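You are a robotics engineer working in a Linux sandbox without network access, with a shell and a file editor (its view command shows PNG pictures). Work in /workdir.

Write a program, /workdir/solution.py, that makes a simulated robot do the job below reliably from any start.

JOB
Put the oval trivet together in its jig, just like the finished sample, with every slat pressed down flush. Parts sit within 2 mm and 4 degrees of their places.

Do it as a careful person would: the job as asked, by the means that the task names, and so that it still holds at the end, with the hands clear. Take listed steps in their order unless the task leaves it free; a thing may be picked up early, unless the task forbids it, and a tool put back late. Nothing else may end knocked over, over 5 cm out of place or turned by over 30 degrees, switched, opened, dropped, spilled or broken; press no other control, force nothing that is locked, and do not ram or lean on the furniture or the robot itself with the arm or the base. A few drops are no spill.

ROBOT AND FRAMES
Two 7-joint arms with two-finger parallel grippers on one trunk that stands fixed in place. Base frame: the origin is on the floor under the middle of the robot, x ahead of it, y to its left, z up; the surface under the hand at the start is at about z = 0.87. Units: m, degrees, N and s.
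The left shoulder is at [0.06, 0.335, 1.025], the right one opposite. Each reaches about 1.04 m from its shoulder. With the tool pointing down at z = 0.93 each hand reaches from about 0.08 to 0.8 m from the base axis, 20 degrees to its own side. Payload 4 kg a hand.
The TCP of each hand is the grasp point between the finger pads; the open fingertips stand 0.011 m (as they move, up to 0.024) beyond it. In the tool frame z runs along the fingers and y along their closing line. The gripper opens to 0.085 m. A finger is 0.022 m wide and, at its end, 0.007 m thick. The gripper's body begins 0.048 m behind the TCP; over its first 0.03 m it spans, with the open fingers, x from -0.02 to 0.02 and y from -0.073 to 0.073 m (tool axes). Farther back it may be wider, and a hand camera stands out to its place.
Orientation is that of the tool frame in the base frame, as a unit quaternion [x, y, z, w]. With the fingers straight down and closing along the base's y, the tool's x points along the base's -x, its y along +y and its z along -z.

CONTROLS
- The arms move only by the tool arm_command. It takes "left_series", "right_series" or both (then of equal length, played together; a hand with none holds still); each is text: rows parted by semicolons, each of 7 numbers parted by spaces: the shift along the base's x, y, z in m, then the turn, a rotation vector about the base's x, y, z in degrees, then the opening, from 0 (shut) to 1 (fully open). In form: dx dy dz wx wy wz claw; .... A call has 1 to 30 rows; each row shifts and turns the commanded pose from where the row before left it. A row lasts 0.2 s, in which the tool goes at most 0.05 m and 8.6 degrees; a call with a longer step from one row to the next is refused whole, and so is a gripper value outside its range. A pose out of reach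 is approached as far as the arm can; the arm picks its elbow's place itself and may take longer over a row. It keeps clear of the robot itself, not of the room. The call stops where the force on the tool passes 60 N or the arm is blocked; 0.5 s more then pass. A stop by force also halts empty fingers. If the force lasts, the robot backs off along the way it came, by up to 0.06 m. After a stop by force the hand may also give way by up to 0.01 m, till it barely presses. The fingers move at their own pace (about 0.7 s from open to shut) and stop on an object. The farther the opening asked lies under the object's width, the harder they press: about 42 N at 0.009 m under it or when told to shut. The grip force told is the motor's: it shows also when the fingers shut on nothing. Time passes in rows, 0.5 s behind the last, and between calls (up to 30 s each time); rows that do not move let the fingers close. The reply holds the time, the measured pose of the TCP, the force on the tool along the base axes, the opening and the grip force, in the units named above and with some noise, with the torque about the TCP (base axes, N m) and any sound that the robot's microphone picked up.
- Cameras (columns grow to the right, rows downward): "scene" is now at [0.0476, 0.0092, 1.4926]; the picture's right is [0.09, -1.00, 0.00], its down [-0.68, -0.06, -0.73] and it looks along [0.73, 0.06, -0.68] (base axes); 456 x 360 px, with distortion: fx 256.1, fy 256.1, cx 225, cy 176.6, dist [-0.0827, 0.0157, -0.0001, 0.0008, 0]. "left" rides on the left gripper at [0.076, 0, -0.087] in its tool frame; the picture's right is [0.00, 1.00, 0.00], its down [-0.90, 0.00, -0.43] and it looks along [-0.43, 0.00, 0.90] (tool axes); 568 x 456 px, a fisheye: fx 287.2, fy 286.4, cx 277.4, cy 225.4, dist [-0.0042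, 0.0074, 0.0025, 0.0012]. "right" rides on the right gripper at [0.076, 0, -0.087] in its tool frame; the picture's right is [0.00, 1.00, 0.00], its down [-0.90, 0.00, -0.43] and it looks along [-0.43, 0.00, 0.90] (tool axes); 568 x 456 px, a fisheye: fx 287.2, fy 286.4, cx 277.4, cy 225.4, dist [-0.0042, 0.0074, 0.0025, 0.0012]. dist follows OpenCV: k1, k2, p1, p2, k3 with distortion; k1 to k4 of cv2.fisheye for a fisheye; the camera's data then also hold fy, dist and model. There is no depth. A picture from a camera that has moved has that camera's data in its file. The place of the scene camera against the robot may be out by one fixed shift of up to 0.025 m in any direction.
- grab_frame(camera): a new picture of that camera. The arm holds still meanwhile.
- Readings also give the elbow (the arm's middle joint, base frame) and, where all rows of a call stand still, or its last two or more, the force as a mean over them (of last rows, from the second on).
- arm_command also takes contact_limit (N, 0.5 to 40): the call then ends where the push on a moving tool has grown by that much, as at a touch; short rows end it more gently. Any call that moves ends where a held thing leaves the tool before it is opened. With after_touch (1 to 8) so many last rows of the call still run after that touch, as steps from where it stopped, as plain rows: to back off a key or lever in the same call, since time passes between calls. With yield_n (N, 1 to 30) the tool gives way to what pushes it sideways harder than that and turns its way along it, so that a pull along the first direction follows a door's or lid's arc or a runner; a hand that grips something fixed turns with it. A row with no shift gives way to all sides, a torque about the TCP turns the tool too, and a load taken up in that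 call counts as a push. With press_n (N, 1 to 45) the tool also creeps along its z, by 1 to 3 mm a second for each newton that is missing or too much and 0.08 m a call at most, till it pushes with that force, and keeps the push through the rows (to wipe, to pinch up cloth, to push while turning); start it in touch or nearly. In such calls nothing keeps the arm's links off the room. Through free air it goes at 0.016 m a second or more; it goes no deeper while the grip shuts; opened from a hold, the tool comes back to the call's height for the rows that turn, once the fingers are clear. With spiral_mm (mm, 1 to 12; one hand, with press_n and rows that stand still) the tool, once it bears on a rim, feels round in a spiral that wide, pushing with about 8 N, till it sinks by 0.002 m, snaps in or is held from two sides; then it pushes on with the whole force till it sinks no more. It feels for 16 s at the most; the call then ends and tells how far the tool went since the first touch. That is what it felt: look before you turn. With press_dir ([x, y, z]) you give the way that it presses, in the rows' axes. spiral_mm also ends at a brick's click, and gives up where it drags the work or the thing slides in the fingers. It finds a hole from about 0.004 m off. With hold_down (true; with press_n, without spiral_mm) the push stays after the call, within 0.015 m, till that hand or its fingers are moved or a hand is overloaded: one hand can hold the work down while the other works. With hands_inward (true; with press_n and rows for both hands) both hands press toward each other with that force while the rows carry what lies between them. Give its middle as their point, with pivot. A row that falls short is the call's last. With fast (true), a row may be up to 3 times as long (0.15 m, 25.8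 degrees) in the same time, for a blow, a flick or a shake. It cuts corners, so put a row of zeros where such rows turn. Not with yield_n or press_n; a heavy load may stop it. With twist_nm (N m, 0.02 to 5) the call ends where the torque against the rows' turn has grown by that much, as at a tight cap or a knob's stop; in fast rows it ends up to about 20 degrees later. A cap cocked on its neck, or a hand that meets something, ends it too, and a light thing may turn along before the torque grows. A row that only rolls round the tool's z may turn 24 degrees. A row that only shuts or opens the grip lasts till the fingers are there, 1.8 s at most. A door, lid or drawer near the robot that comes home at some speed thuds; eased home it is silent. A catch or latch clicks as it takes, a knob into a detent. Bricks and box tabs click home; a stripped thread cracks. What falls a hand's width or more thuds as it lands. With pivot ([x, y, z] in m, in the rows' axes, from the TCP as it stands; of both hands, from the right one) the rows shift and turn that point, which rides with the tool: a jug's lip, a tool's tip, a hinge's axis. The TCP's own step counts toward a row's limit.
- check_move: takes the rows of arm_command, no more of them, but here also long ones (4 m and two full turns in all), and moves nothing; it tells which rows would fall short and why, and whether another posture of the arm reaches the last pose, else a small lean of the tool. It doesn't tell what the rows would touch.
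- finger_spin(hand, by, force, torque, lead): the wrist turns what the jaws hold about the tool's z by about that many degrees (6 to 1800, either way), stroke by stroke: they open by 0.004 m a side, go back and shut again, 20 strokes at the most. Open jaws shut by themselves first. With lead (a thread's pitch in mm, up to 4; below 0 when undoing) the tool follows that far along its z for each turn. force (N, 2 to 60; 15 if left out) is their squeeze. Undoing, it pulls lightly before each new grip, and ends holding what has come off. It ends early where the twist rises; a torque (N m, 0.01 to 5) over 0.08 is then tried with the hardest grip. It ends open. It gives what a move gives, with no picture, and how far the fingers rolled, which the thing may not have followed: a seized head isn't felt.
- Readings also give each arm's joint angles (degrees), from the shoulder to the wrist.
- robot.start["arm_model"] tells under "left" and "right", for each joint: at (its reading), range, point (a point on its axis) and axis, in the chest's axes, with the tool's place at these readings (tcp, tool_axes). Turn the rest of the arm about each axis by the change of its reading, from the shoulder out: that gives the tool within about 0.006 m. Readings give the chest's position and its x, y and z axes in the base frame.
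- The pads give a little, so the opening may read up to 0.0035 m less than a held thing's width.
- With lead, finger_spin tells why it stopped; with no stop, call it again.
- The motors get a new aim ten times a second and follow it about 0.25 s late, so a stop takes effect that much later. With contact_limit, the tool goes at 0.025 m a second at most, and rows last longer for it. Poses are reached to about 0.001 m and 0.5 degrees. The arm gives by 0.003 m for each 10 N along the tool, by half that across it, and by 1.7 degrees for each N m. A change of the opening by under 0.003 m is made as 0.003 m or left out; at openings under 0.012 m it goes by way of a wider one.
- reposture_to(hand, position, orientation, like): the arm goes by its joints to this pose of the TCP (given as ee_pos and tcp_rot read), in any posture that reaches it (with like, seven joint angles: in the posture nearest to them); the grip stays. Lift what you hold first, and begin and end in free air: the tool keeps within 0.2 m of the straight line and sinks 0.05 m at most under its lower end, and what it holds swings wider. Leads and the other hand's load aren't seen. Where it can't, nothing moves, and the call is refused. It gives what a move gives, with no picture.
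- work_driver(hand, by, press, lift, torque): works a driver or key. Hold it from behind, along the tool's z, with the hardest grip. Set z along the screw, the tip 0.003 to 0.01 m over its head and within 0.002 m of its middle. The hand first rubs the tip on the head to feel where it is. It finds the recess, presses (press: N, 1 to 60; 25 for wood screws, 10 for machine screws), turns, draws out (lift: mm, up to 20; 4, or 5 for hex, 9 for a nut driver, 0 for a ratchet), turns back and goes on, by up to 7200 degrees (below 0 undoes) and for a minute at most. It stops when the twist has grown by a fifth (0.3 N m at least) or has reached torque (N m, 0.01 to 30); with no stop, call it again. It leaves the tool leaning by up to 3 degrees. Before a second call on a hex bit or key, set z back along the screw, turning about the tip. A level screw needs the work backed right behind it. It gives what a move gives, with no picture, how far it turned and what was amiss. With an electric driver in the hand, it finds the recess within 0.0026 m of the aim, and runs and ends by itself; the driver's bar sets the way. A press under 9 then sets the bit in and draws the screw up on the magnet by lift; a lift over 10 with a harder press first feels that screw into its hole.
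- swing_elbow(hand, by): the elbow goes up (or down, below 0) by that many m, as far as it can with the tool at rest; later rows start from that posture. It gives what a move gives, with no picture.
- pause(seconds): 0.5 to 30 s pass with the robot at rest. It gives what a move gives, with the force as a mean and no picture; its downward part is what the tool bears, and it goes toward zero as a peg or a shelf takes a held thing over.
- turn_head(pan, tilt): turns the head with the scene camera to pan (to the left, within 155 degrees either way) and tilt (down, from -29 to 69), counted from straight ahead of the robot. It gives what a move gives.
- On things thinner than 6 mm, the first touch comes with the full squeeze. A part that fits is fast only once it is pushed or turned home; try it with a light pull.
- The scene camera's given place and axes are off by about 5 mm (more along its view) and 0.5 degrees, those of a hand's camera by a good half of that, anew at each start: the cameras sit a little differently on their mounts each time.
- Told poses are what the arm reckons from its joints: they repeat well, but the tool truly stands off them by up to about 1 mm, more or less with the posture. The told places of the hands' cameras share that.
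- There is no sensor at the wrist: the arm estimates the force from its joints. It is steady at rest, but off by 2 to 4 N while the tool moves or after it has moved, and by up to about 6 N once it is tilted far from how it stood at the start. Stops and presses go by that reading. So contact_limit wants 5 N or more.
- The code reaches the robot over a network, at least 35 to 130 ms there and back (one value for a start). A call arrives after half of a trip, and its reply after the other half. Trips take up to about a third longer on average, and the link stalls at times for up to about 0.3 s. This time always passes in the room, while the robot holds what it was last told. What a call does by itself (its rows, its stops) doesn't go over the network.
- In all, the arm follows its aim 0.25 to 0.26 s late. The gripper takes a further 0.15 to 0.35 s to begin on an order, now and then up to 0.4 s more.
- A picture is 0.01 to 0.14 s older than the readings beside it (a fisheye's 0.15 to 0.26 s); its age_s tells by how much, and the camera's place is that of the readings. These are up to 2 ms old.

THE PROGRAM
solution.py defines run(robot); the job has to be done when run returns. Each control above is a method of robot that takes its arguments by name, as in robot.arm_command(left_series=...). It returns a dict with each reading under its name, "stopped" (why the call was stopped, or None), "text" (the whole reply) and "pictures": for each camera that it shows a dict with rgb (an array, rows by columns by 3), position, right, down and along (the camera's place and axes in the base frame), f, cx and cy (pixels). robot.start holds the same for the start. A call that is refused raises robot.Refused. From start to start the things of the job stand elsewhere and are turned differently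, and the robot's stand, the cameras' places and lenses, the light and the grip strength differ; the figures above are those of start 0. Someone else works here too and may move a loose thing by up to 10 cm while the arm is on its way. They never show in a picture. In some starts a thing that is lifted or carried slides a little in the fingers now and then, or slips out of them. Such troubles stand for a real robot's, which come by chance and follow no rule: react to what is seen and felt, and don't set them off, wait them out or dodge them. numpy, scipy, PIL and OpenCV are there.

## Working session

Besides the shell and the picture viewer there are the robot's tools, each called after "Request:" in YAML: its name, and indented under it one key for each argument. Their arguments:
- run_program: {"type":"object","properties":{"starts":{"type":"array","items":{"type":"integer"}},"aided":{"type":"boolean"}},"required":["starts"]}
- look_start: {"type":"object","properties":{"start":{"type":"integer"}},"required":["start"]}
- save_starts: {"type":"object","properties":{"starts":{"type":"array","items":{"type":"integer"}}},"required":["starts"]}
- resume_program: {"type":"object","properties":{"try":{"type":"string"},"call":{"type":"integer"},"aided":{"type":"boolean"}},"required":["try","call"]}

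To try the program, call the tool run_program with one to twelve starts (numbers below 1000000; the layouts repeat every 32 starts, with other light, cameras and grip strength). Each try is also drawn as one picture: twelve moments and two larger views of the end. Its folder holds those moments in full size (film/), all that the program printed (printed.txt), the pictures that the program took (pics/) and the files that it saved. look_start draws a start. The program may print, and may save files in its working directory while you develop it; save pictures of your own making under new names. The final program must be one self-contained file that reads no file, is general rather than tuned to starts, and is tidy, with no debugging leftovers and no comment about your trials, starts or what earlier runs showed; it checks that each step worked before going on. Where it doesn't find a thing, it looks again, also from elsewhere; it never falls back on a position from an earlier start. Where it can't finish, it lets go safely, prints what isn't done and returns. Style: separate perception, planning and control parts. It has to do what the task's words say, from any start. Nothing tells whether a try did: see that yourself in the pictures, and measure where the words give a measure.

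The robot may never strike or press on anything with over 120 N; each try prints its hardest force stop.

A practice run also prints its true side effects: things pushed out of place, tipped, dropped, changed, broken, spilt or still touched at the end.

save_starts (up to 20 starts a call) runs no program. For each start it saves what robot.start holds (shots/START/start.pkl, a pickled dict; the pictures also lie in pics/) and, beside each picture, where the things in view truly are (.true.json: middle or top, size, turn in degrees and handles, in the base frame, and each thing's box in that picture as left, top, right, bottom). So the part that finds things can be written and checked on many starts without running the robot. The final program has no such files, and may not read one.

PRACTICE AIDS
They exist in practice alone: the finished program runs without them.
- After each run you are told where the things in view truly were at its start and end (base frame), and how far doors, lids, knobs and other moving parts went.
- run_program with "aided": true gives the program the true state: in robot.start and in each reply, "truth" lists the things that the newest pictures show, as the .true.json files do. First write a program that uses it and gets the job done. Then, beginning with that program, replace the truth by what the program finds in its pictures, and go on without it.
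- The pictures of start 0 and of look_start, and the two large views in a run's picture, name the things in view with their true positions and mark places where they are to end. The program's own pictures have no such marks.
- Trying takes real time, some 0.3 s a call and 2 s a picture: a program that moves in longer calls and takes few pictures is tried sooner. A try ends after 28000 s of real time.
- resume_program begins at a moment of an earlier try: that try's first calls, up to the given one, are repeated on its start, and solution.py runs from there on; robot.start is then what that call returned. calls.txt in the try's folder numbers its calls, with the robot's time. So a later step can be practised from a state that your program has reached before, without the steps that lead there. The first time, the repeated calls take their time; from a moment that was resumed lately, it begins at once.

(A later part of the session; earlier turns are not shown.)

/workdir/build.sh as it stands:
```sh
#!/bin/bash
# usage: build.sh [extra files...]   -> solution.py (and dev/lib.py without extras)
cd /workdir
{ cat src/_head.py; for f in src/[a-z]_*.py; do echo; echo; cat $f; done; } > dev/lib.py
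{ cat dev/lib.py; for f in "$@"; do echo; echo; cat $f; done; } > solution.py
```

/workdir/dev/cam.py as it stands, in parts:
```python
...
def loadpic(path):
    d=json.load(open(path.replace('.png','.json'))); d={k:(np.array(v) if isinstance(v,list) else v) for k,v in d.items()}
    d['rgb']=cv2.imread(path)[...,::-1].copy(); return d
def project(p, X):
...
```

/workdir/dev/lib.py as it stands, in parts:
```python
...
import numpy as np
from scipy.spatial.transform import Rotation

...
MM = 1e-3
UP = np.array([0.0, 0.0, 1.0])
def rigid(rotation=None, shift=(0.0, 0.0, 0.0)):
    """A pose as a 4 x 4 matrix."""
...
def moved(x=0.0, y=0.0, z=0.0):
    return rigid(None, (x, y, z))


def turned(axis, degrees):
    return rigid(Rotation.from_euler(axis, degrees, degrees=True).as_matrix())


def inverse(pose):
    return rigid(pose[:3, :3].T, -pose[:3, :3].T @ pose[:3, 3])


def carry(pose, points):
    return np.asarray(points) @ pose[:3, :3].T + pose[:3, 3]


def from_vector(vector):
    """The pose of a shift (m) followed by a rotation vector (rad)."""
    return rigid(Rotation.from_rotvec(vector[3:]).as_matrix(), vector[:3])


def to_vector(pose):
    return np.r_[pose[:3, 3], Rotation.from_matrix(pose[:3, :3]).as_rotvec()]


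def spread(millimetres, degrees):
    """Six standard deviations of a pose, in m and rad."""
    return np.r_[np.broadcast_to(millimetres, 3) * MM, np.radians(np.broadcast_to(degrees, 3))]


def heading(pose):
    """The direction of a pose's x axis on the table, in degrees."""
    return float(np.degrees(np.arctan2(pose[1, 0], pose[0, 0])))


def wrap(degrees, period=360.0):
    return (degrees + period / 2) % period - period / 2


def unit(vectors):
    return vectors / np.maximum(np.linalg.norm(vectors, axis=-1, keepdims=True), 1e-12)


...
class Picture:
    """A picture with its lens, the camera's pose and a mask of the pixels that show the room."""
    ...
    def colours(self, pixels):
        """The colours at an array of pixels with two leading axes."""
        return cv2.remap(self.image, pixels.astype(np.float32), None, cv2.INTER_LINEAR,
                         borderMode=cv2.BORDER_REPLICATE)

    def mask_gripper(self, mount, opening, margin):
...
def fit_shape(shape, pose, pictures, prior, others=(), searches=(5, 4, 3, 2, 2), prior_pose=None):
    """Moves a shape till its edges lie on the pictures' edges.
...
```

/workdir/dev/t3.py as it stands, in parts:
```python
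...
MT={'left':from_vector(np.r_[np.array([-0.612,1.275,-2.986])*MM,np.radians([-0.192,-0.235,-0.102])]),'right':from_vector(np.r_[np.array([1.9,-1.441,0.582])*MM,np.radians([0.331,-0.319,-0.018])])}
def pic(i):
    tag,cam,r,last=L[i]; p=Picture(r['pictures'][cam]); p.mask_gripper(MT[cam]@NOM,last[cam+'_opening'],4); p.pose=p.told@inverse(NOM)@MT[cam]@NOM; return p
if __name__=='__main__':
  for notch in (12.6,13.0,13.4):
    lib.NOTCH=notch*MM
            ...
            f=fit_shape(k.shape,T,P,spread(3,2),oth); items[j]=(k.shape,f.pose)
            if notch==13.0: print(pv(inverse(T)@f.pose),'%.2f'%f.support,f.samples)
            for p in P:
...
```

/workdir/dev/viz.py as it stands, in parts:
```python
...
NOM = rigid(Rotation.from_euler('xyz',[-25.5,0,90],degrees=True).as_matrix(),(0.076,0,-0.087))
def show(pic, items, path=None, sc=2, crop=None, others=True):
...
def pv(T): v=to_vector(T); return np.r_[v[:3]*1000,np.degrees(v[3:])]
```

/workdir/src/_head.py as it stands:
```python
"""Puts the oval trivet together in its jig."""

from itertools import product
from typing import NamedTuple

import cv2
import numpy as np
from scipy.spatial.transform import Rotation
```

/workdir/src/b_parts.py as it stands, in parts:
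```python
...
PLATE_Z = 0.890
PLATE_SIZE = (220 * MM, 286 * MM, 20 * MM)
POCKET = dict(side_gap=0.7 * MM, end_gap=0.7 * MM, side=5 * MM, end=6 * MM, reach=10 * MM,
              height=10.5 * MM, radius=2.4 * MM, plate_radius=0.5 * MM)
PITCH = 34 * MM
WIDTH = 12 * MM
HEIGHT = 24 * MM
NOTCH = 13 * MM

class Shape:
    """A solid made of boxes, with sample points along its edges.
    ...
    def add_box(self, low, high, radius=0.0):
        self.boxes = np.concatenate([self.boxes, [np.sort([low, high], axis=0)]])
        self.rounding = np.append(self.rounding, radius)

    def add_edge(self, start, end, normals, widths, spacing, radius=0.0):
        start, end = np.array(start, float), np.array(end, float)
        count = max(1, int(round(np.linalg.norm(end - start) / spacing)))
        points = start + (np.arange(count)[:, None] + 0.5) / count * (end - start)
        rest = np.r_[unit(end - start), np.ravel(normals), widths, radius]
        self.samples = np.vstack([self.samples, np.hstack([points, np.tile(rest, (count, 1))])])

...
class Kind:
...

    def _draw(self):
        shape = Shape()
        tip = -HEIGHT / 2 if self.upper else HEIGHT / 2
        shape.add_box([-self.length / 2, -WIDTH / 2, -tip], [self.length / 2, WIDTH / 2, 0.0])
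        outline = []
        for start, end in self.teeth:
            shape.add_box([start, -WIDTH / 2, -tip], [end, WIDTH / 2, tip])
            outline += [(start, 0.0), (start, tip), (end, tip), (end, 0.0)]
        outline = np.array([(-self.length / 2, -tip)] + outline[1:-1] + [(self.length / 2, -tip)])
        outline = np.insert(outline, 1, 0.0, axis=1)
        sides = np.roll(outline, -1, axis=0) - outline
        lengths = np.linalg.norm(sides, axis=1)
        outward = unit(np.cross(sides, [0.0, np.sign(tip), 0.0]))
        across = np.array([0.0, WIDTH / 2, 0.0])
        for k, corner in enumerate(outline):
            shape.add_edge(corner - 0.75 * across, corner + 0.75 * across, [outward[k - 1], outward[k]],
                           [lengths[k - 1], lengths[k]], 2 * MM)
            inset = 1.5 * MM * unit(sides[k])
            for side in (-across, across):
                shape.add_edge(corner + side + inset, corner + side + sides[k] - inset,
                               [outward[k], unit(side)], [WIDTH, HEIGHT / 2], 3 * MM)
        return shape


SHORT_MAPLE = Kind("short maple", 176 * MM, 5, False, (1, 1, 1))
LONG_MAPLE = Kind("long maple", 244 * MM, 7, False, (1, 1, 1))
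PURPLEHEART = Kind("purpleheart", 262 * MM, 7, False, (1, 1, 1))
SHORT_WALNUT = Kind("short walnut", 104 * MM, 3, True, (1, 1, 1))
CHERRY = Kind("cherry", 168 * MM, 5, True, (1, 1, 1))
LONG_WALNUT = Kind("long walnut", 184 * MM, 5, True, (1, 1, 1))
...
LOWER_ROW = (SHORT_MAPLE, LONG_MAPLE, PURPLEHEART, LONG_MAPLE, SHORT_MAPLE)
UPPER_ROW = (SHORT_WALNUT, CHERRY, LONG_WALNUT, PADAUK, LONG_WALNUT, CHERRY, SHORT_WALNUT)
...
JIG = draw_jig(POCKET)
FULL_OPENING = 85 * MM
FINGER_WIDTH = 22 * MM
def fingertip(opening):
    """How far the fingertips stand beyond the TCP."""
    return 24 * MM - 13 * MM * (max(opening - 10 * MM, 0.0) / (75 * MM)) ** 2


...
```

View /workdir/v/a.png

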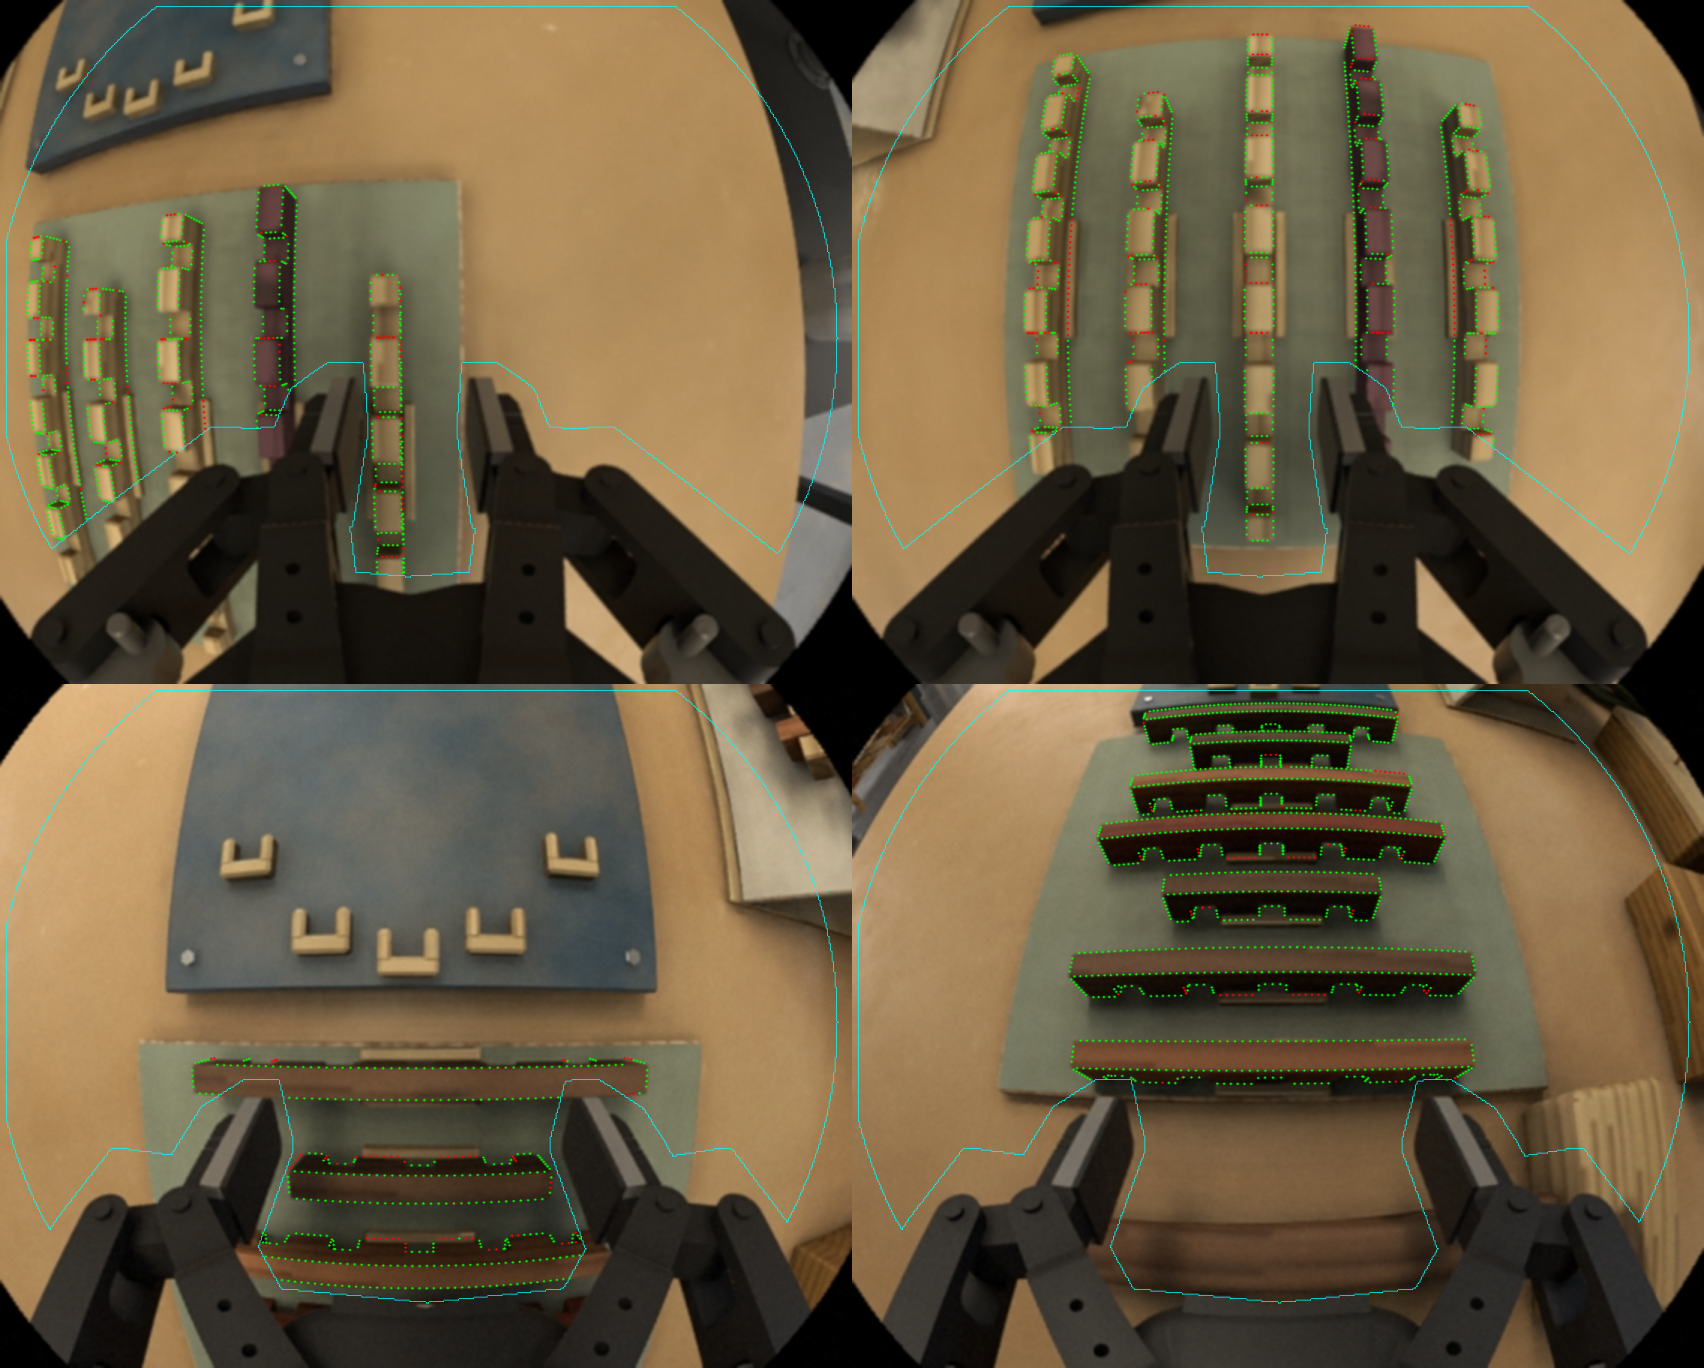

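```bash
cd /workdir/dev; cat > t4.py <<'EOF'
from t3 import *
def plane(p,T,us,vs,fn):
    U,V=np.meshgrid(us,vs); im=p.colours(p.project(carry(T,fn(U,V))))[...,::-1]
    im=(255*np.clip(im/im.max(),0,1)**0.6).astype(np.uint8).copy()
    for g in np.arange(-100,101,2)*MM:
        j=np.argmin(abs(us-g)); i=np.argmin(abs(vs-g))
        if abs(us[j]-g)<1e-4: im[::6,j]=(255,255,255); cv2.putText(im,'%d'%round(g*1000),(j-6,10),0,0.3,(0,255,255))
        if abs(vs[i]-g)<1e-4: im[i,::6]=(255,255,255)
    return im
us=np.arange(-45,45,0.06)*MM
out=[]
p=pic(41); T=moved(.665,-.339,0.891); T=fit_shape(LONG_WALNUT.shape,T,[p],spread(3,0.3)).pose
out.append(plane(p,T,us,np.arange(6,-16,-0.06)*MM,lambda U,V:np.stack([U,-0.006+0*U,V],-1)))
p=pic(34); T=moved(.534,.39,0.891)@turned('z',-95); T=fit_shape(SHORT_MAPLE.shape,T,[p],spread(3,0.5)).pose
out.append(plane(p,T,us+0.035,np.arange(8,-8,-0.06)*MM,lambda U,V:np.stack([U,V,0.012+0*U],-1)))
from cam import loadpic
p=Picture(loadpic('/workdir/runs/003_start0/pics/033_left.png')); p.pose=p.told@inverse(NOM)@MT['left']@NOM
T=moved(.638,.381,0.891)@turned('z',-95); T=fit_shape(LONG_MAPLE.shape,T,[p],spread(3,0.5)).pose
out.append(plane(p,T,us,np.arange(18,-6,-0.06)*MM,lambda U,V:np.stack([U,-0.006+0*U,V],-1)))
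cv2.imwrite('/workdir/v/a.png',np.vstack(out))
EOF
python3 t4.py
```

```text
(no output)
```

View /workdir/v/a.png

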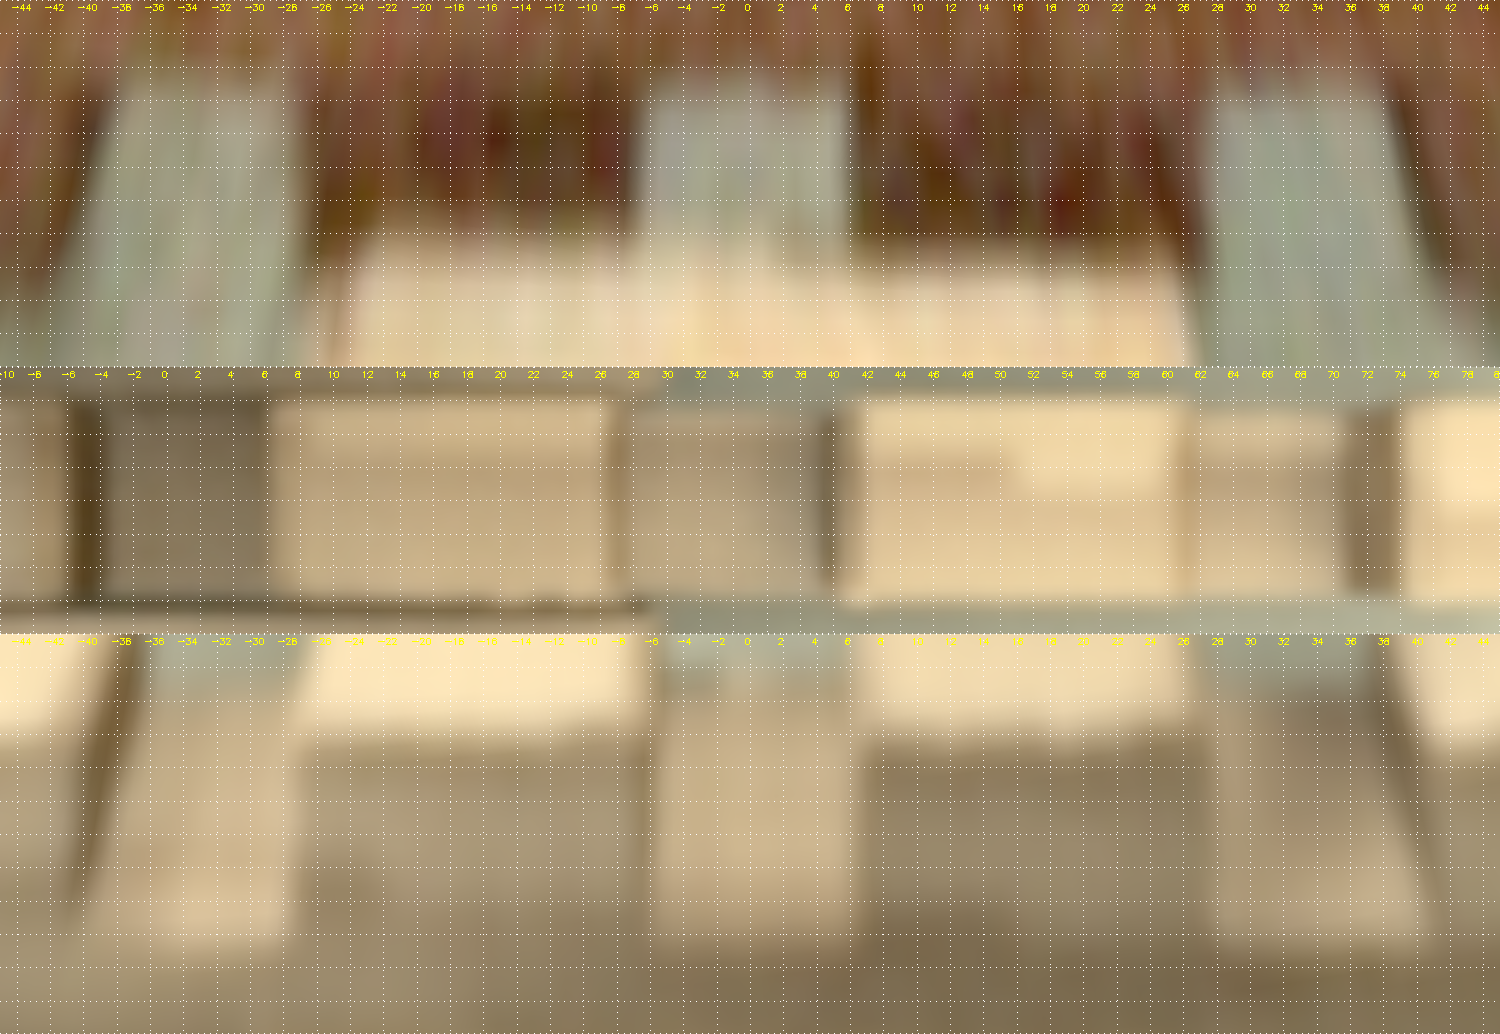

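```bash
cd /workdir; python3 - <<'EOF'
s=open('src/b_parts.py').read()
a=s.index('    def _draw(self):'); b=s.index('SHORT_MAPLE = Kind')
s=s[:a]+'''    def _draw(self):
        shape, half = Shape(), self.length / 2
        tip = -HEIGHT / 2 if self.upper else HEIGHT / 2
        lip = tip - np.sign(tip) * CHAMFER
        shape.add_box([-half, -WIDTH / 2, -tip], [half, WIDTH / 2, 0.0])
        outline = [(-half, 0.0, -tip)]
        for start, end in self.teeth:
            first, last = start + CHAMFER * (start > -half), end - CHAMFER * (end < half)
            shape.add_box([start, -WIDTH / 2, -tip], [end, WIDTH / 2, lip])
            shape.add_box([first, -WIDTH / 2, -tip], [last, WIDTH / 2, tip])
            outline += [(start, 0.0, 0.0), (start, 0.0, tip), (end, 0.0, tip), (end, 0.0, 0.0)]
        outline = np.array(outline[:1] + outline[2:-1] + [(half, 0.0, -tip)])
        sides = np.roll(outline, -1, axis=0) - outline
        lengths = np.linalg.norm(sides, axis=1)
        outward = unit(np.cross(sides, [0.0, np.sign(tip), 0.0]))
        across = np.array([0.0, WIDTH / 2, 0.0])
        for k, corner in enumerate(outline):
            at_mouth = corner[2] == tip and abs(corner[0]) < half
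            middle = np.r_[corner[:2], lip] if at_mouth else corner
            shape.add_edge(middle - 0.75 * across, middle + 0.75 * across, [outward[k - 1], outward[k]],
                           [lengths[k - 1], lengths[k]], 2 * MM)
            inset = CHAMFER * unit(sides[k])
            for side in (-across, across):
                shape.add_edge(corner + side + inset, corner + side + sides[k] - inset,
                               [outward[k], unit(side)], [WIDTH, HEIGHT / 2], 3 * MM)
        return shape


'''+s[b:]
s=s.replace('NOTCH = 13 * MM','NOTCH = 12.7 * MM\nCHAMFER = 1.5 * MM')
s=s.replace('side_gap=0.7 * MM, end_gap=0.7 * MM, side=5 * MM, end=6 * MM','side_gap=0.5 * MM, end_gap=0.85 * MM, side=5 * MM, end=6.2 * MM').replace('plate_radius=0.5','plate_radius=0.8')
open('src/b_parts.py','w').write(s)
EOF
./build.sh; cd dev; sed -i 's/(12.6,13.0,13.4)/(12.4,12.7,13.0)/; s/notch==13.0/notch==12.7/g' t3.py; python3 t3.py 2>/dev/null
cat > t5.py <<'EOF'
from viz import *
from scipy.optimize import least_squares
L=pickle.load(open('/workdir/runs/004_start0/log.pkl','rb'))
J=moved(0.66,0.05,PLATE_Z)
seen=[];told=[];ee=[]
for i in list(range(12))+[25,26,28,29]:
    tag,cam,r,last=L[i]; p=Picture(r['pictures'][cam]); p.mask_gripper(NOM,last[cam+'_opening'],10)
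    f=fit_shape(JIG,J,[p],spread(5,1),searches=(14,12,8,6,4,3,2,2,2))
    seen.append(inverse(p.pose)@f.pose); told.append(p.told@inverse(NOM)); ee.append(rigid(Rotation.from_quat(last[cam+'_tcp_rot']).as_matrix(),last[cam+'_ee_pos']))
for name,T in (('cam',told),('ee',ee),('eepos+camrot',[rigid(a[:3,:3],b[:3,3]) for a,b in zip(told,ee)])):
    def res(x): return np.concatenate([pv(inverse(J@from_vector(x[6:]))@t@from_vector(x[:6])@NOM@s)*[1,1,1,3,3,3] for t,s in zip(T,seen)])
    s=least_squares(res,np.zeros(12),x_scale=1e-3); print(name,pv(from_vector(s.x[:6])),pv(from_vector(s.x[6:])),(s.fun.reshape(-1,6)/[1,1,1,3,3,3]).std(0))
EOF
python3 t5.py
```

```text
12.4 notch walls stand out by (mm) -0.12843317133497623 946
12.4 notch walls stand out by (mm) -0.20678908986542927 405
[-0.094 -0.595  0.101  0.513  0.181  0.222] 0.84 639
[ 0.313 -0.605  0.531  0.231  0.225  0.204] 0.87 908
[-0.421 -0.845  0.033  1.057  0.116  0.295] 0.86 771
[ 0.061 -0.99  -0.309  0.472 -0.08   0.328] 0.81 745
[ 0.492 -1.083 -0.267  0.34   0.166  0.444] 0.86 1010
12.7 notch walls stand out by (mm) -0.04151929905065474 975
[ 0.728 -0.745  1.678  1.459  0.002  0.125] 0.92 884
[ 0.664 -0.967  1.949 -0.124 -0.294  0.05 ] 0.87 532
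[ 0.798 -1.005  1.739 -0.272 -0.009  0.126] 0.92 659
[ 0.775 -0.495  0.88   0.834 -0.051  0.028] 0.95 696
[ 0.86  -0.902  0.792 -0.717  0.038  0.215] 0.94 304
[ 0.977 -1.004  0.922 -0.604  0.082  0.089] 0.88 664
[ 1.026 -1.238  0.856 -1.177  0.163  0.079] 0.91 605
12.7 notch walls stand out by (mm) -0.09001234529851793 409
13.0 notch walls stand out by (mm) 0.029555560905618866 970
13.0 notch walls stand out by (mm) 0.030693582252899424 401
cam [-0.767  1.377 -3.038 -0.17  -0.181 -0.114] [-1.088  0.329 -0.468 -0.078 -0.078 -0.041] [0.147 0.255 0.276 0.134 0.093 0.04 ]
ee [-0.492  1.378 -2.395 -0.174 -0.184 -0.071] [-0.106  0.354 -0.734 -0.107 -0.12  -0.046] [0.159 0.225 0.258 0.168 0.078 0.074]
eepos+camrot [-0.511  1.408 -2.495 -0.158 -0.18  -0.116] [-0.202  0.444 -0.675 -0.077 -0.085 -0.035] [0.109 0.193 0.242 0.133 0.094 0.041]
```

```bash
cd /workdir; sed -i 's/NOTCH = 12.7/NOTCH = 12.9/' src/b_parts.py
cat > src/f_arm.py <<'EOF'
# ======================================================================
# Control: one arm
# ======================================================================

class Arm:
    """Moves one hand and takes its pictures. All poses are in the room's (corrected) frame."""

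    def __init__(self, link, hand):
        self.link, self.hand = link, hand
        self.reach = Reach(link.state, hand)
        self.base = np.eye(4)
        self.mount = nominal_mount(link.state, hand)
        self.told_mount = self.mount
        self.margin = 12
        self.claw = self.opening / FULL_OPENING

    def reading(self, name):
        return self.link.state[f"{self.hand}_{name}"]

    opening = property(lambda self: float(self.reading("opening")))
    force = property(lambda self: np.array(self.reading("ft_force"), float))

    @property
    def pose(self):
        return self.base @ told_tool(self.link.state, self.hand)

    def play(self, poses, opening=None, rest=0, **options):
        """Goes through the poses, one row each; gives why the robot stopped early, if it did."""
        if opening is not None:
            self.claw = opening / FULL_OPENING
        rows, last = [], self.pose
        for pose in list(poses):
            turn = Rotation.from_matrix(pose[:3, :3] @ last[:3, :3].T).as_rotvec(degrees=True)
            rows.append(np.r_[(pose[:3, 3] - last[:3, 3]) @ self.base[:3, :3], turn @ self.base[:3, :3]])
            last = pose
        rows += [np.zeros(6)] * rest
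        claw = min(max(self.claw, 0.0), 1.0)
        for first in range(0, len(rows), 30):
            text = "; ".join(" ".join(f"{v:.5f}" for v in (*row, claw)) for row in rows[first:first + 30])
            stopped = self.link.call("arm_command", **{f"{self.hand}_series": text}, **options)
            if stopped:
                return stopped
        return None

    def follow(self, waypoints, opening=None, step=35 * MM, rest=2, **options):
        poses, last = [], self.pose
        for waypoint in waypoints:
            poses += self.reach.path(last, waypoint, step)
            last = waypoint
        return self.play(poses, opening, rest, **options)

    def shift(self, vector, step=20 * MM, rest=2, **options):
        return self.follow([moved(*vector) @ self.pose], step=step, rest=rest, **options)

    def settle(self, target, within=0.4 * MM, tries=3):
        """Works off what joint friction has left between the tool and the target."""
        for _ in range(tries):
            error = to_vector(inverse(target) @ self.pose)
            if np.linalg.norm(error[:3]) + 0.08 * np.linalg.norm(error[3:]) < within:
                break
            self.follow([target])

    def set_opening(self, opening):
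        return self.play([], opening, rest=3)

    def look(self):
        data = self.link.robot.grab_frame(camera=self.hand)["pictures"][self.hand]
        picture = Picture(data)
        picture.tool = rigid(picture.told[:3, :3] @ self.told_mount[:3, :3].T, self.reading("ee_pos"))
        picture.pose = self.base @ picture.tool @ self.mount
        picture.mask_gripper(self.mount, self.opening, self.margin)
        return picture


class Link:
    """The robot and its newest readings."""

    def __init__(self, robot):
        self.robot, self.state = robot, dict(robot.start)

    def call(self, control, **arguments):
        reply = getattr(self.robot, control)(**arguments)
        self.state.update(reply)
        return reply.get("stopped")
EOF
cat > src/e_planning.py <<'EOF'
# ======================================================================
# Planning: reach, paths and grasps
# ======================================================================

FINGERS_DOWN = turned("x", 180)


def told_tool(state, hand):
    return rigid(Rotation.from_quat(state[f"{hand}_tcp_rot"]).as_matrix(), state[f"{hand}_ee_pos"])


def nominal_mount(state, hand):
    """The hand camera's pose in the tool frame, as far as the robot knows it."""
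    return moved(76 * MM, 0.0, -87 * MM) @ turned("z", 90) @ turned("x", -25.5)


def tool_pose(position, bearing, lean=0.0):
    """Fingers down with the camera on the side of `bearing`, then tipped toward it by `lean`."""
    return moved(*position) @ turned("z", bearing) @ FINGERS_DOWN @ turned("y", lean)


class Reach:
    """What one arm can reach with its elbow up, and how its tool has to turn on the way."""

    def __init__(self, state, hand):
        model = state["arm_model"][hand]
        points = np.array(model["point"])
        self.side = 1.0 if hand == "left" else -1.0
        self.shoulder = np.array(state["chest position"]) + points[1] @ np.array(state["chest axes"])
        self.upper_arm = np.linalg.norm(points[3] - points[1])
        self.forearm = np.linalg.norm(points[5] - points[3])
        self.hand_length = np.linalg.norm(model["tcp"] - points[5])

    def bearing(self, pose):
        """The side that the camera is on, unwrapped so that the wrist's stop is never crossed."""
        closing = np.degrees(np.arctan2(pose[1, 1], pose[0, 1]))
        return self.side * 5.0 + wrap(closing + 90.0 - self.side * 5.0 + self.side * 15.0) - self.side * 15.0

    def slack(self, pose):
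        """How far (m) the pose lies inside the arm's comfortable reach."""
        span = pose[:3, 3] - self.hand_length * pose[:3, 2] - self.shoulder
        distance, ahead = np.linalg.norm(span), unit(span)
        stretch = 0.984 * (self.upper_arm + self.forearm) - distance
        along = (distance ** 2 + self.upper_arm ** 2 - self.forearm ** 2) / (2 * distance)
        elbow = along * ahead + np.sqrt(max(self.upper_arm ** 2 - along ** 2, 0.0)) * unit(UP - ahead[2] * ahead)
        bend = np.degrees(np.arccos(np.clip(unit(span - elbow) @ pose[:3, 2], -1, 1)))
        twist = abs(self.bearing(pose) - np.degrees(np.arctan2(span[1], span[0])))
        return min(stretch, distance - 0.3, (112.0 - bend) * 2 * MM, (155.0 - twist) * 2 * MM)

    def path(self, start, end, step, turn=7.0):
        """Poses along the straight way from one pose to another, easing in and out."""
        swing = self.bearing(end) - self.bearing(start)
        tip = Rotation.from_matrix(start[:3, :3].T @ (turned("z", -swing) @ end)[:3, :3]).as_rotvec()
        way = end[:3, 3] - start[:3, 3]
        rows = max(np.linalg.norm(way) / step, (abs(swing) + np.degrees(np.linalg.norm(tip))) / turn)
        weights = np.ones(max(1, int(np.ceil(rows))))
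        if len(weights) > 2 and step > 10 * MM:
            weights = np.r_[0.5, weights[1:], 0.5]
        return [rigid((turned("z", share * swing) @ start)[:3, :3] @ Rotation.from_rotvec(share * tip).as_matrix(),
                      start[:3, 3] + share * way) for share in np.cumsum(weights) / weights.sum()]


def grip_pose(offset, top, depth, lean):
    """The tool in a slat's frame: the fingers' lowest edge lies `depth` under `top`, at x = `offset`."""
    pose = tool_pose((0.0, 0.0, 0.0), 0.0, lean)
    lowest = carry(pose, [-np.sign(lean) * FINGER_WIDTH / 2, 0.0, fingertip(WIDTH)])
    return moved(*(np.array([offset, 0.0, top - depth]) - lowest)) @ pose
EOF
cat > src/d_finding.py <<'EOF'
def calibrate(pictures, jig, mount, known_jig):
    """The camera's true mount, and the arm's offset or else the jig's pose, from views of the jig."""
    seen = []
    for picture in pictures:
        fit = fit_shape(JIG, jig, [picture], spread(6, 1.5), searches=(14, 12, 8, 6, 4, 3, 2, 2))
        if fit.support > 0.7 and fit.samples > 100:
            seen.append((picture.tool, inverse(picture.pose) @ fit.pose))
    def misses(x):
        out = [to_vector(inverse(jig @ from_vector(x[6:])) @ tool @ from_vector(x[:6]) @ mount @ view) / spread(0.25, (0.12, 0.12, 0.06))
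               for tool, view in seen]
        return np.concatenate(out + [x[:6] / spread(3, 0.4), x[6:] / spread((20, 20, 0.8), (0.1, 0.1, 10))])
    x = least_squares(misses, np.zeros(12), x_scale=1e-3, loss="soft_l1", f_scale=2.0).x
    found = jig @ from_vector(x[6:])
    if not known_jig:
        jig = moved(found[0, 3], found[1, 3], PLATE_Z) @ turned("z", heading(found))
    print('calib', len(seen), pv(from_vector(x[:6])), pv(jig @ inverse(found)), pv(found), np.abs(misses(x)).max())
    return from_vector(x[:6]) @ mount, jig @ inverse(found), jig
EOF
sed -i 's/^from scipy.spatial/from scipy.optimize import least_squares\nfrom scipy.spatial/' src/_head.py
cat > dev/x1.py <<'EOF'
import pickle
np.set_printoptions(precision=2,suppress=True,linewidth=170)
def pv(T): v=to_vector(T); return np.r_[v[:3]*1000,np.degrees(v[3:])]
LOG=[]
def run(robot):
    link=Link(robot); L,R=Arm(link,'left'),Arm(link,'right')
    kinds={k.name:k for k in LOWER_ROW+UPPER_ROW}
    slats=[[kinds[t['name'][:-12]],moved(*t['centre'])@turned('z',t['yaw']),None] for t in robot.start['truth'] if 'slat' in t['name']]
    jig=moved(0.66,0.05,PLATE_Z)
    def look(a,tag):
        p=a.look(); LOG.append((tag,a.hand,p.image.astype(np.uint8),p.pose,a.opening,a.mount)); return p
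    def st(a,tag,s=None): print('   ',tag,a.pose[:3,3]*1000,'F',a.force,'op %.1f'%(a.opening*1000),s or '')
    park={a:tool_pose((0.42,a.reach.side*0.42,1.08),-a.reach.side*70,10) for a in (L,R)}
    R.follow([park[R]])
    for a in (L,R):
        s=a.reach.side; P=[]
        for (dx,dy,z),b,le in (((-0.04,0.08,0.98),-90,25),((-0.06,0.1,0.97),-90,45),((-0.06,0.06,0.98),-135,0),((-0.06,0.04,1.0),0,25),((-0.08,0.04,0.97),0,0),((-0.04,0.0,0.98),45,25)):
            T=tool_pose((0.66+dx,0.05+s*dy,z),s*b,le); a.follow([T],FULL_OPENING); P.append(look(a,'cal')); print(a.hand,'%.3f'%a.reach.slack(T),pv(inverse(T)@a.pose),a.reading('joint angles'))
        a.mount,a.base,jig=calibrate(P,jig,a.mount,a is R); a.margin=4
        a.follow([park[a]])
    def others(s): return [(JIG,jig)]+[(o[0].shape,o[1]) for o in slats if o is not s]
    slots=[(LOWER_ROW[i],jig@moved((i-2)*PITCH,0,HEIGHT/2)@turned('z',-90)) for i in range(5)]+[(UPPER_ROW[i],jig@moved(0,(i-3)*PITCH,HEIGHT/2)) for i in (3,2,4,1,5,0,6)]
    for n,(kind,goal) in enumerate(slots):
        a=R if kind.upper else L
        if n==5: L.follow([moved(0,0,0.06)@L.pose,park[L]])
        s=[s for s in slats if s[0] is kind and s[2] is None][0]
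        G=grip_pose(-24*MM,HEIGHT/2,(12 if kind.upper else 15)*MM,25 if n!=4 else 35)
        print('==',kind.name,'slack %.3f %.3f'%(a.reach.slack(s[1]@G),a.reach.slack(goal@G)))
        a.follow([moved(0,0,0.05)@s[1]@G],30*MM); p=look(a,'hover')
        f=fit_shape(kind.shape,s[1],[p],spread((3,3,0.3),(0.3,0.2,2)),others(s)); print('  hover',pv(inverse(s[1])@f.pose),'%.2f'%f.support); s[1]=f.pose
        a.follow([moved(0,0,0.02)@s[1]@G,s[1]@G],step=15*MM); a.settle(s[1]@G,0.7*MM); st(a,'at')
        T0=a.pose; a.set_opening(0); st(a,'shut'); held=inverse(T0)@s[1]
        r=a.shift((0,0,0.055)); p=look(a,'lifted')
        f=fit_shape(kind.shape,a.pose@held,[p],spread((1,2,1),(1,1,1))); held=inverse(a.pose)@f.pose; print('  lifted',pv(G@held),'%.2f'%f.support,f.samples,r)
        up=(26 if kind.upper else 14)*MM
        T=moved(0,0,up)@goal@inverse(held)
        r=a.follow([moved(0,0,0.015)@T]); a.follow([T],step=10*MM)
        for k in range(2):
            p=look(a,'over')
            f=fit_shape(kind.shape,p.pose@inverse(a.mount)@held,[p],spread((1,1,0.5),(1,0.3,1))); h2=a.mount@inverse(p.pose)@f.pose
            j=fit_shape(JIG,jig,[p],spread(0.7,0.1),others(s)[1:]+[(kind.shape,f.pose)])
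            now=jig@inverse(j.pose)@f.pose; err=inverse(moved(0,0,up)@goal)@now
            print('  over: held',pv(inverse(held)@h2),'%.2f'%f.support,'jig',pv(inverse(jig)@j.pose),'%.2f'%j.support,j.samples,'err',pv(err))
            if k==0: T=moved(0,0,up)@goal@inverse(now)@a.pose; a.follow([T]); a.settle(T,0.3*MM); print('   left',pv(inverse(T)@a.pose))
        rest=6*MM if kind.upper else 0.0
        down=up+err[2,3]-rest
        z0=a.pose[2,3]; st(a,'before')
        r=a.shift((0,0,-down),step=2*MM,contact_limit=15); st(a,'in, short by %.1f'%((a.pose[2,3]-z0+down)*1000),r)
        a.set_opening(24*MM); a.shift((0,0,0.04),step=15*MM); p=look(a,'after')
        f=fit_shape(kind.shape,goal,[p],spread((2,2,5),(1,2,2)),others(s)); print('  after',pv(inverse(goal)@f.pose),'%.2f'%f.support); s[1]=goal; s[2]=n
        if kind.upper or n==0:
            for off in ((0,) if n!=5 else (0,-68,68)):
                Pp=goal@grip_pose((off+(0 if kind.upper else 17))*MM,HEIGHT/2,0,15)
                a.follow([moved(0,0,0.02)@Pp],0.0); a.follow([moved(0,0,0.009)@Pp])
                r=a.shift((0,0,-0.02),step=1*MM,contact_limit=6); st(a,'touch, above %.1f'%((a.pose[2,3]-Pp[2,3])*1000),r)
                for k in range(6):
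                    r=a.shift((0,0,-0.003),step=1.5*MM); print('      above %.1f'%((a.pose[2,3]-Pp[2,3])*1000),a.force,r or '',[l for l in link.state['text'].split('\n') if 'sound' in l or 'heard' in l])
                    if a.force[2]>38: break
                a.shift((0,0,0.045))
        pickle.dump(LOG,open('log.pkl','wb'))
    R.follow([moved(0,0,0.04)@R.pose]); R.follow([tool_pose((0.6,0.0,1.0),90,40)],FULL_OPENING); look(R,'end'); R.follow([park[R]])
    pickle.dump(LOG,open('log.pkl','wb'))
EOF
./build.sh dev/x1.py
```

```text
(no output)
```

Request:
run_program:
  starts: [0]
  aided: true

```text
start 0: the program ran to its end; ended at 595 s after 384 calls; force stops 1, the hardest at 121 N; side effects: mallet on the floor; mallet was pushed out of place; trivet jig was pushed out of place; picture: runs/005_start0/film.png
truly, at the start (base frame, m): short maple trivet slat middle [0.534, 0.39, 0.891], turned -95.0 degrees; purpleheart trivet slat middle [0.586, 0.386, 0.891], turned -95.0 degrees; long maple trivet slat middle [0.638, 0.381, 0.891], turned -95.0 degrees; short maple trivet slat middle [0.69, 0.377, 0.891], turned -95.0 degrees; long maple trivet slat middle [0.742, 0.373, 0.891], turned -95.0 degrees; long walnut trivet slat middle [0.665, -0.129, 0.891], turned 0.0 degrees; short walnut trivet slat middle [0.665, -0.171, 0.891], turned 0.0 degrees; cherry trivet slat middle [0.665, -0.213, 0.891], turned 0.0 degrees; padauk trivet slat middle [0.665, -0.255, 0.891], turned 0.0 degrees; short walnut trivet slat middle [0.665, -0.297, 0.891], turned 0.0 degrees; long walnut trivet slat middle [0.665, -0.339, 0.891], turned 0.0 degrees; cherry trivet slat middle [0.665, -0.381, 0.891], turned 0.0 degrees; trivet jig middle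 [0.66, 0.05, 0.884], turned -90.0 degrees; first trivet parts board middle [0.638, 0.381, 0.877], turned -95.0 degrees
truly, at the end (base frame, m): short maple trivet slat middle [0.548, -0.13, 0.902], turned -115.0 degrees; purpleheart trivet slat middle [0.61, -0.158, 0.902], turned -115.0 degrees; long maple trivet slat middle [0.577, -0.143, 0.908], turned -115.0 degrees; short maple trivet slat middle [0.743, 0.049, 0.876], turned -80.0 degrees; long maple trivet slat middle [0.7, 0.066, 0.882], turned -75.0 degrees; long walnut trivet slat middle [0.605, 0.083, 0.894], turned -1.0 degrees; short walnut trivet slat middle [0.613, 0.122, 0.882], turned -5.0 degrees; cherry trivet slat middle [0.605, -0.425, 0.903], turned -2.0 degrees; padauk trivet slat middle [0.604, -0.466, 0.899], turned -2.0 degrees; short walnut trivet slat middle [0.602, -0.508, 0.895], turned -2.0 degrees; long walnut trivet slat middle [0.6, -0.549, 0.891], turned -3.0 degrees; cherry trivet slat middle [0.598, -0.592, 0.887], turned -3.0 degrees; second trivet parts board middle [0.604, -0.464, 0.885], turned -92.0 degrees; first trivet parts board middle [0.635, 0.381, 0.877], turned -95.0 degrees; trivet jig middle [0.61, -0.158, 0.884], turned -115.0 degrees
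truly, parts that move: standing dowel slides from 0 (shut) to 21 (open) mm: 0 at the start, 0 to 0 on the way, 0 at the end
-1.7]  []
      above -18.4 [ 0.7  1.9 -1.8]  []
      above -20.0 [0.9 2.3 0.8]  []
      above -20.0 [0.6 2.1 4.4]  []
      above -20.0 [-0.1  1.2  8.1]  []
== short walnut slack 0.161 0.142
  hover [ 0.91 -0.01 -0.    0.   -0.    0.69] 0.05
    at [ 641.31 -171.52  917.13] F [-1.1  3.3 -0.4] op 30.0 
    shut [ 641.21 -171.62  917.13] F [-1.2  3.3 -0.5] op 0.0 
  lifted [ 0.47  0.39  0.27  0.1  -0.06 -0.13] 0.03 40 None
  over: held [-0.48  0.73 -0.06 -0.14  0.01 -0.  ] 0.28 jig [ 0.04 -0.68  0.19 -0.01 -0.   -0.  ] 0.09 212 err [-0.52  0.54  0.06 -0.06  0.09 -0.02]
   left [-0.04  0.12 -0.58 -0.06 -0.09 -0.  ]
  over: held [-0.43  0.12 -0.02 -0.04 -0.   -0.26] 0.28 jig [ 0.14  0.11  0.04 -0.01 -0.    0.  ] 0.07 213 err [-0.39 -1.55  0.67  0.05  0.06 -0.31]
    before [635.49 -53.56 954.92] F [ 1.4  2.7 -0.3] op 0.0 
    in, short by 0.2 [635.67 -53.84 934.42] F [1.4 0.4 1.4] op 0.0 
  after [-0.7   0.24  3.5  -0.03 -0.13  0.2 ] 0.34
    touch, above 0.4 [664.27 -51.41 940.4 ] F [-0.8  2.4  0.4] op 0.0 stopped in row 16 (right hand): the force on the tool changed by as much as was asked; the commanded pose now lies on the row's line, as far along as the tool got
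      above 0.3 [-0.7  2.7  4.2]  []
      above 0.1 [-1.7  1.5  8.3]  []
      above 0.1 [-0.3  1.8 12. ]  []
      above -0.0 [-0.9  1.8 15.9]  []
      above -0.0 [-1.8  1.8 20. ]  []
      above -0.0 [-4.8  1.1 24.1]  []
== short walnut slack 0.171 0.040
  hover [-1.77  0.15  0.01 -0.    0.   -2.41] 0.11
    at [ 638.66 -295.93  917.54] F [2.  0.3 2.8] op 30.0 
    shut [ 638.76 -296.03  916.64] F [0.8 2.9 0.6] op 0.0 
  lifted [ 0.4   1.14 -0.11  0.06  0.02  0.  ] 0.10 40 None
  over: held [-0.   -1.   -0.01  0.21  0.   -0.32] 0.03 jig [ 0.57 -0.2   0.51 -0.03  0.01  0.03] 0.13 174 err [ 0.08 -0.52 -0.76  0.33 -0.04 -0.05]
   left [-0.24  0.45  0.64 -0.15  0.04 -0.02]
  over: held [-0.   -0.79 -0.01  0.16  0.   -0.36] 0.03 jig [ 0.51 -0.5   0.17 -0.    0.01  0.  ] 0.09 183 err [ 0.1  -0.01 -0.37 -0.23 -0.08 -0.06]
    before [635.93 151.64 954.27] F [ 0.4  2.5 -0.4] op 0.0 
    in, short by -0.3 [635.91 152.36 934.37] F [0.6 3.  1.2] op 0.0 
  after [-0.   -1.13  0.29  0.06 -0.    0.35] 0.05
    touch, above -0.2 [658.92 150.28 939.85] F [-0.8  0.7  0.9] op 0.0 
      above -2.8 [-0.6  1.2  0.6]  []
      above -6.2 [-0.2  1.5  0.2]  []
      above -8.2 [-0.5  2.1  0.6]  []
      above -11.9 [-1.2  1.8  1. ]  []
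      above -15.1 [-0.4  1.5  0.2]  []
      above -18.1 [-0.1  1.4  0.9]  []
```

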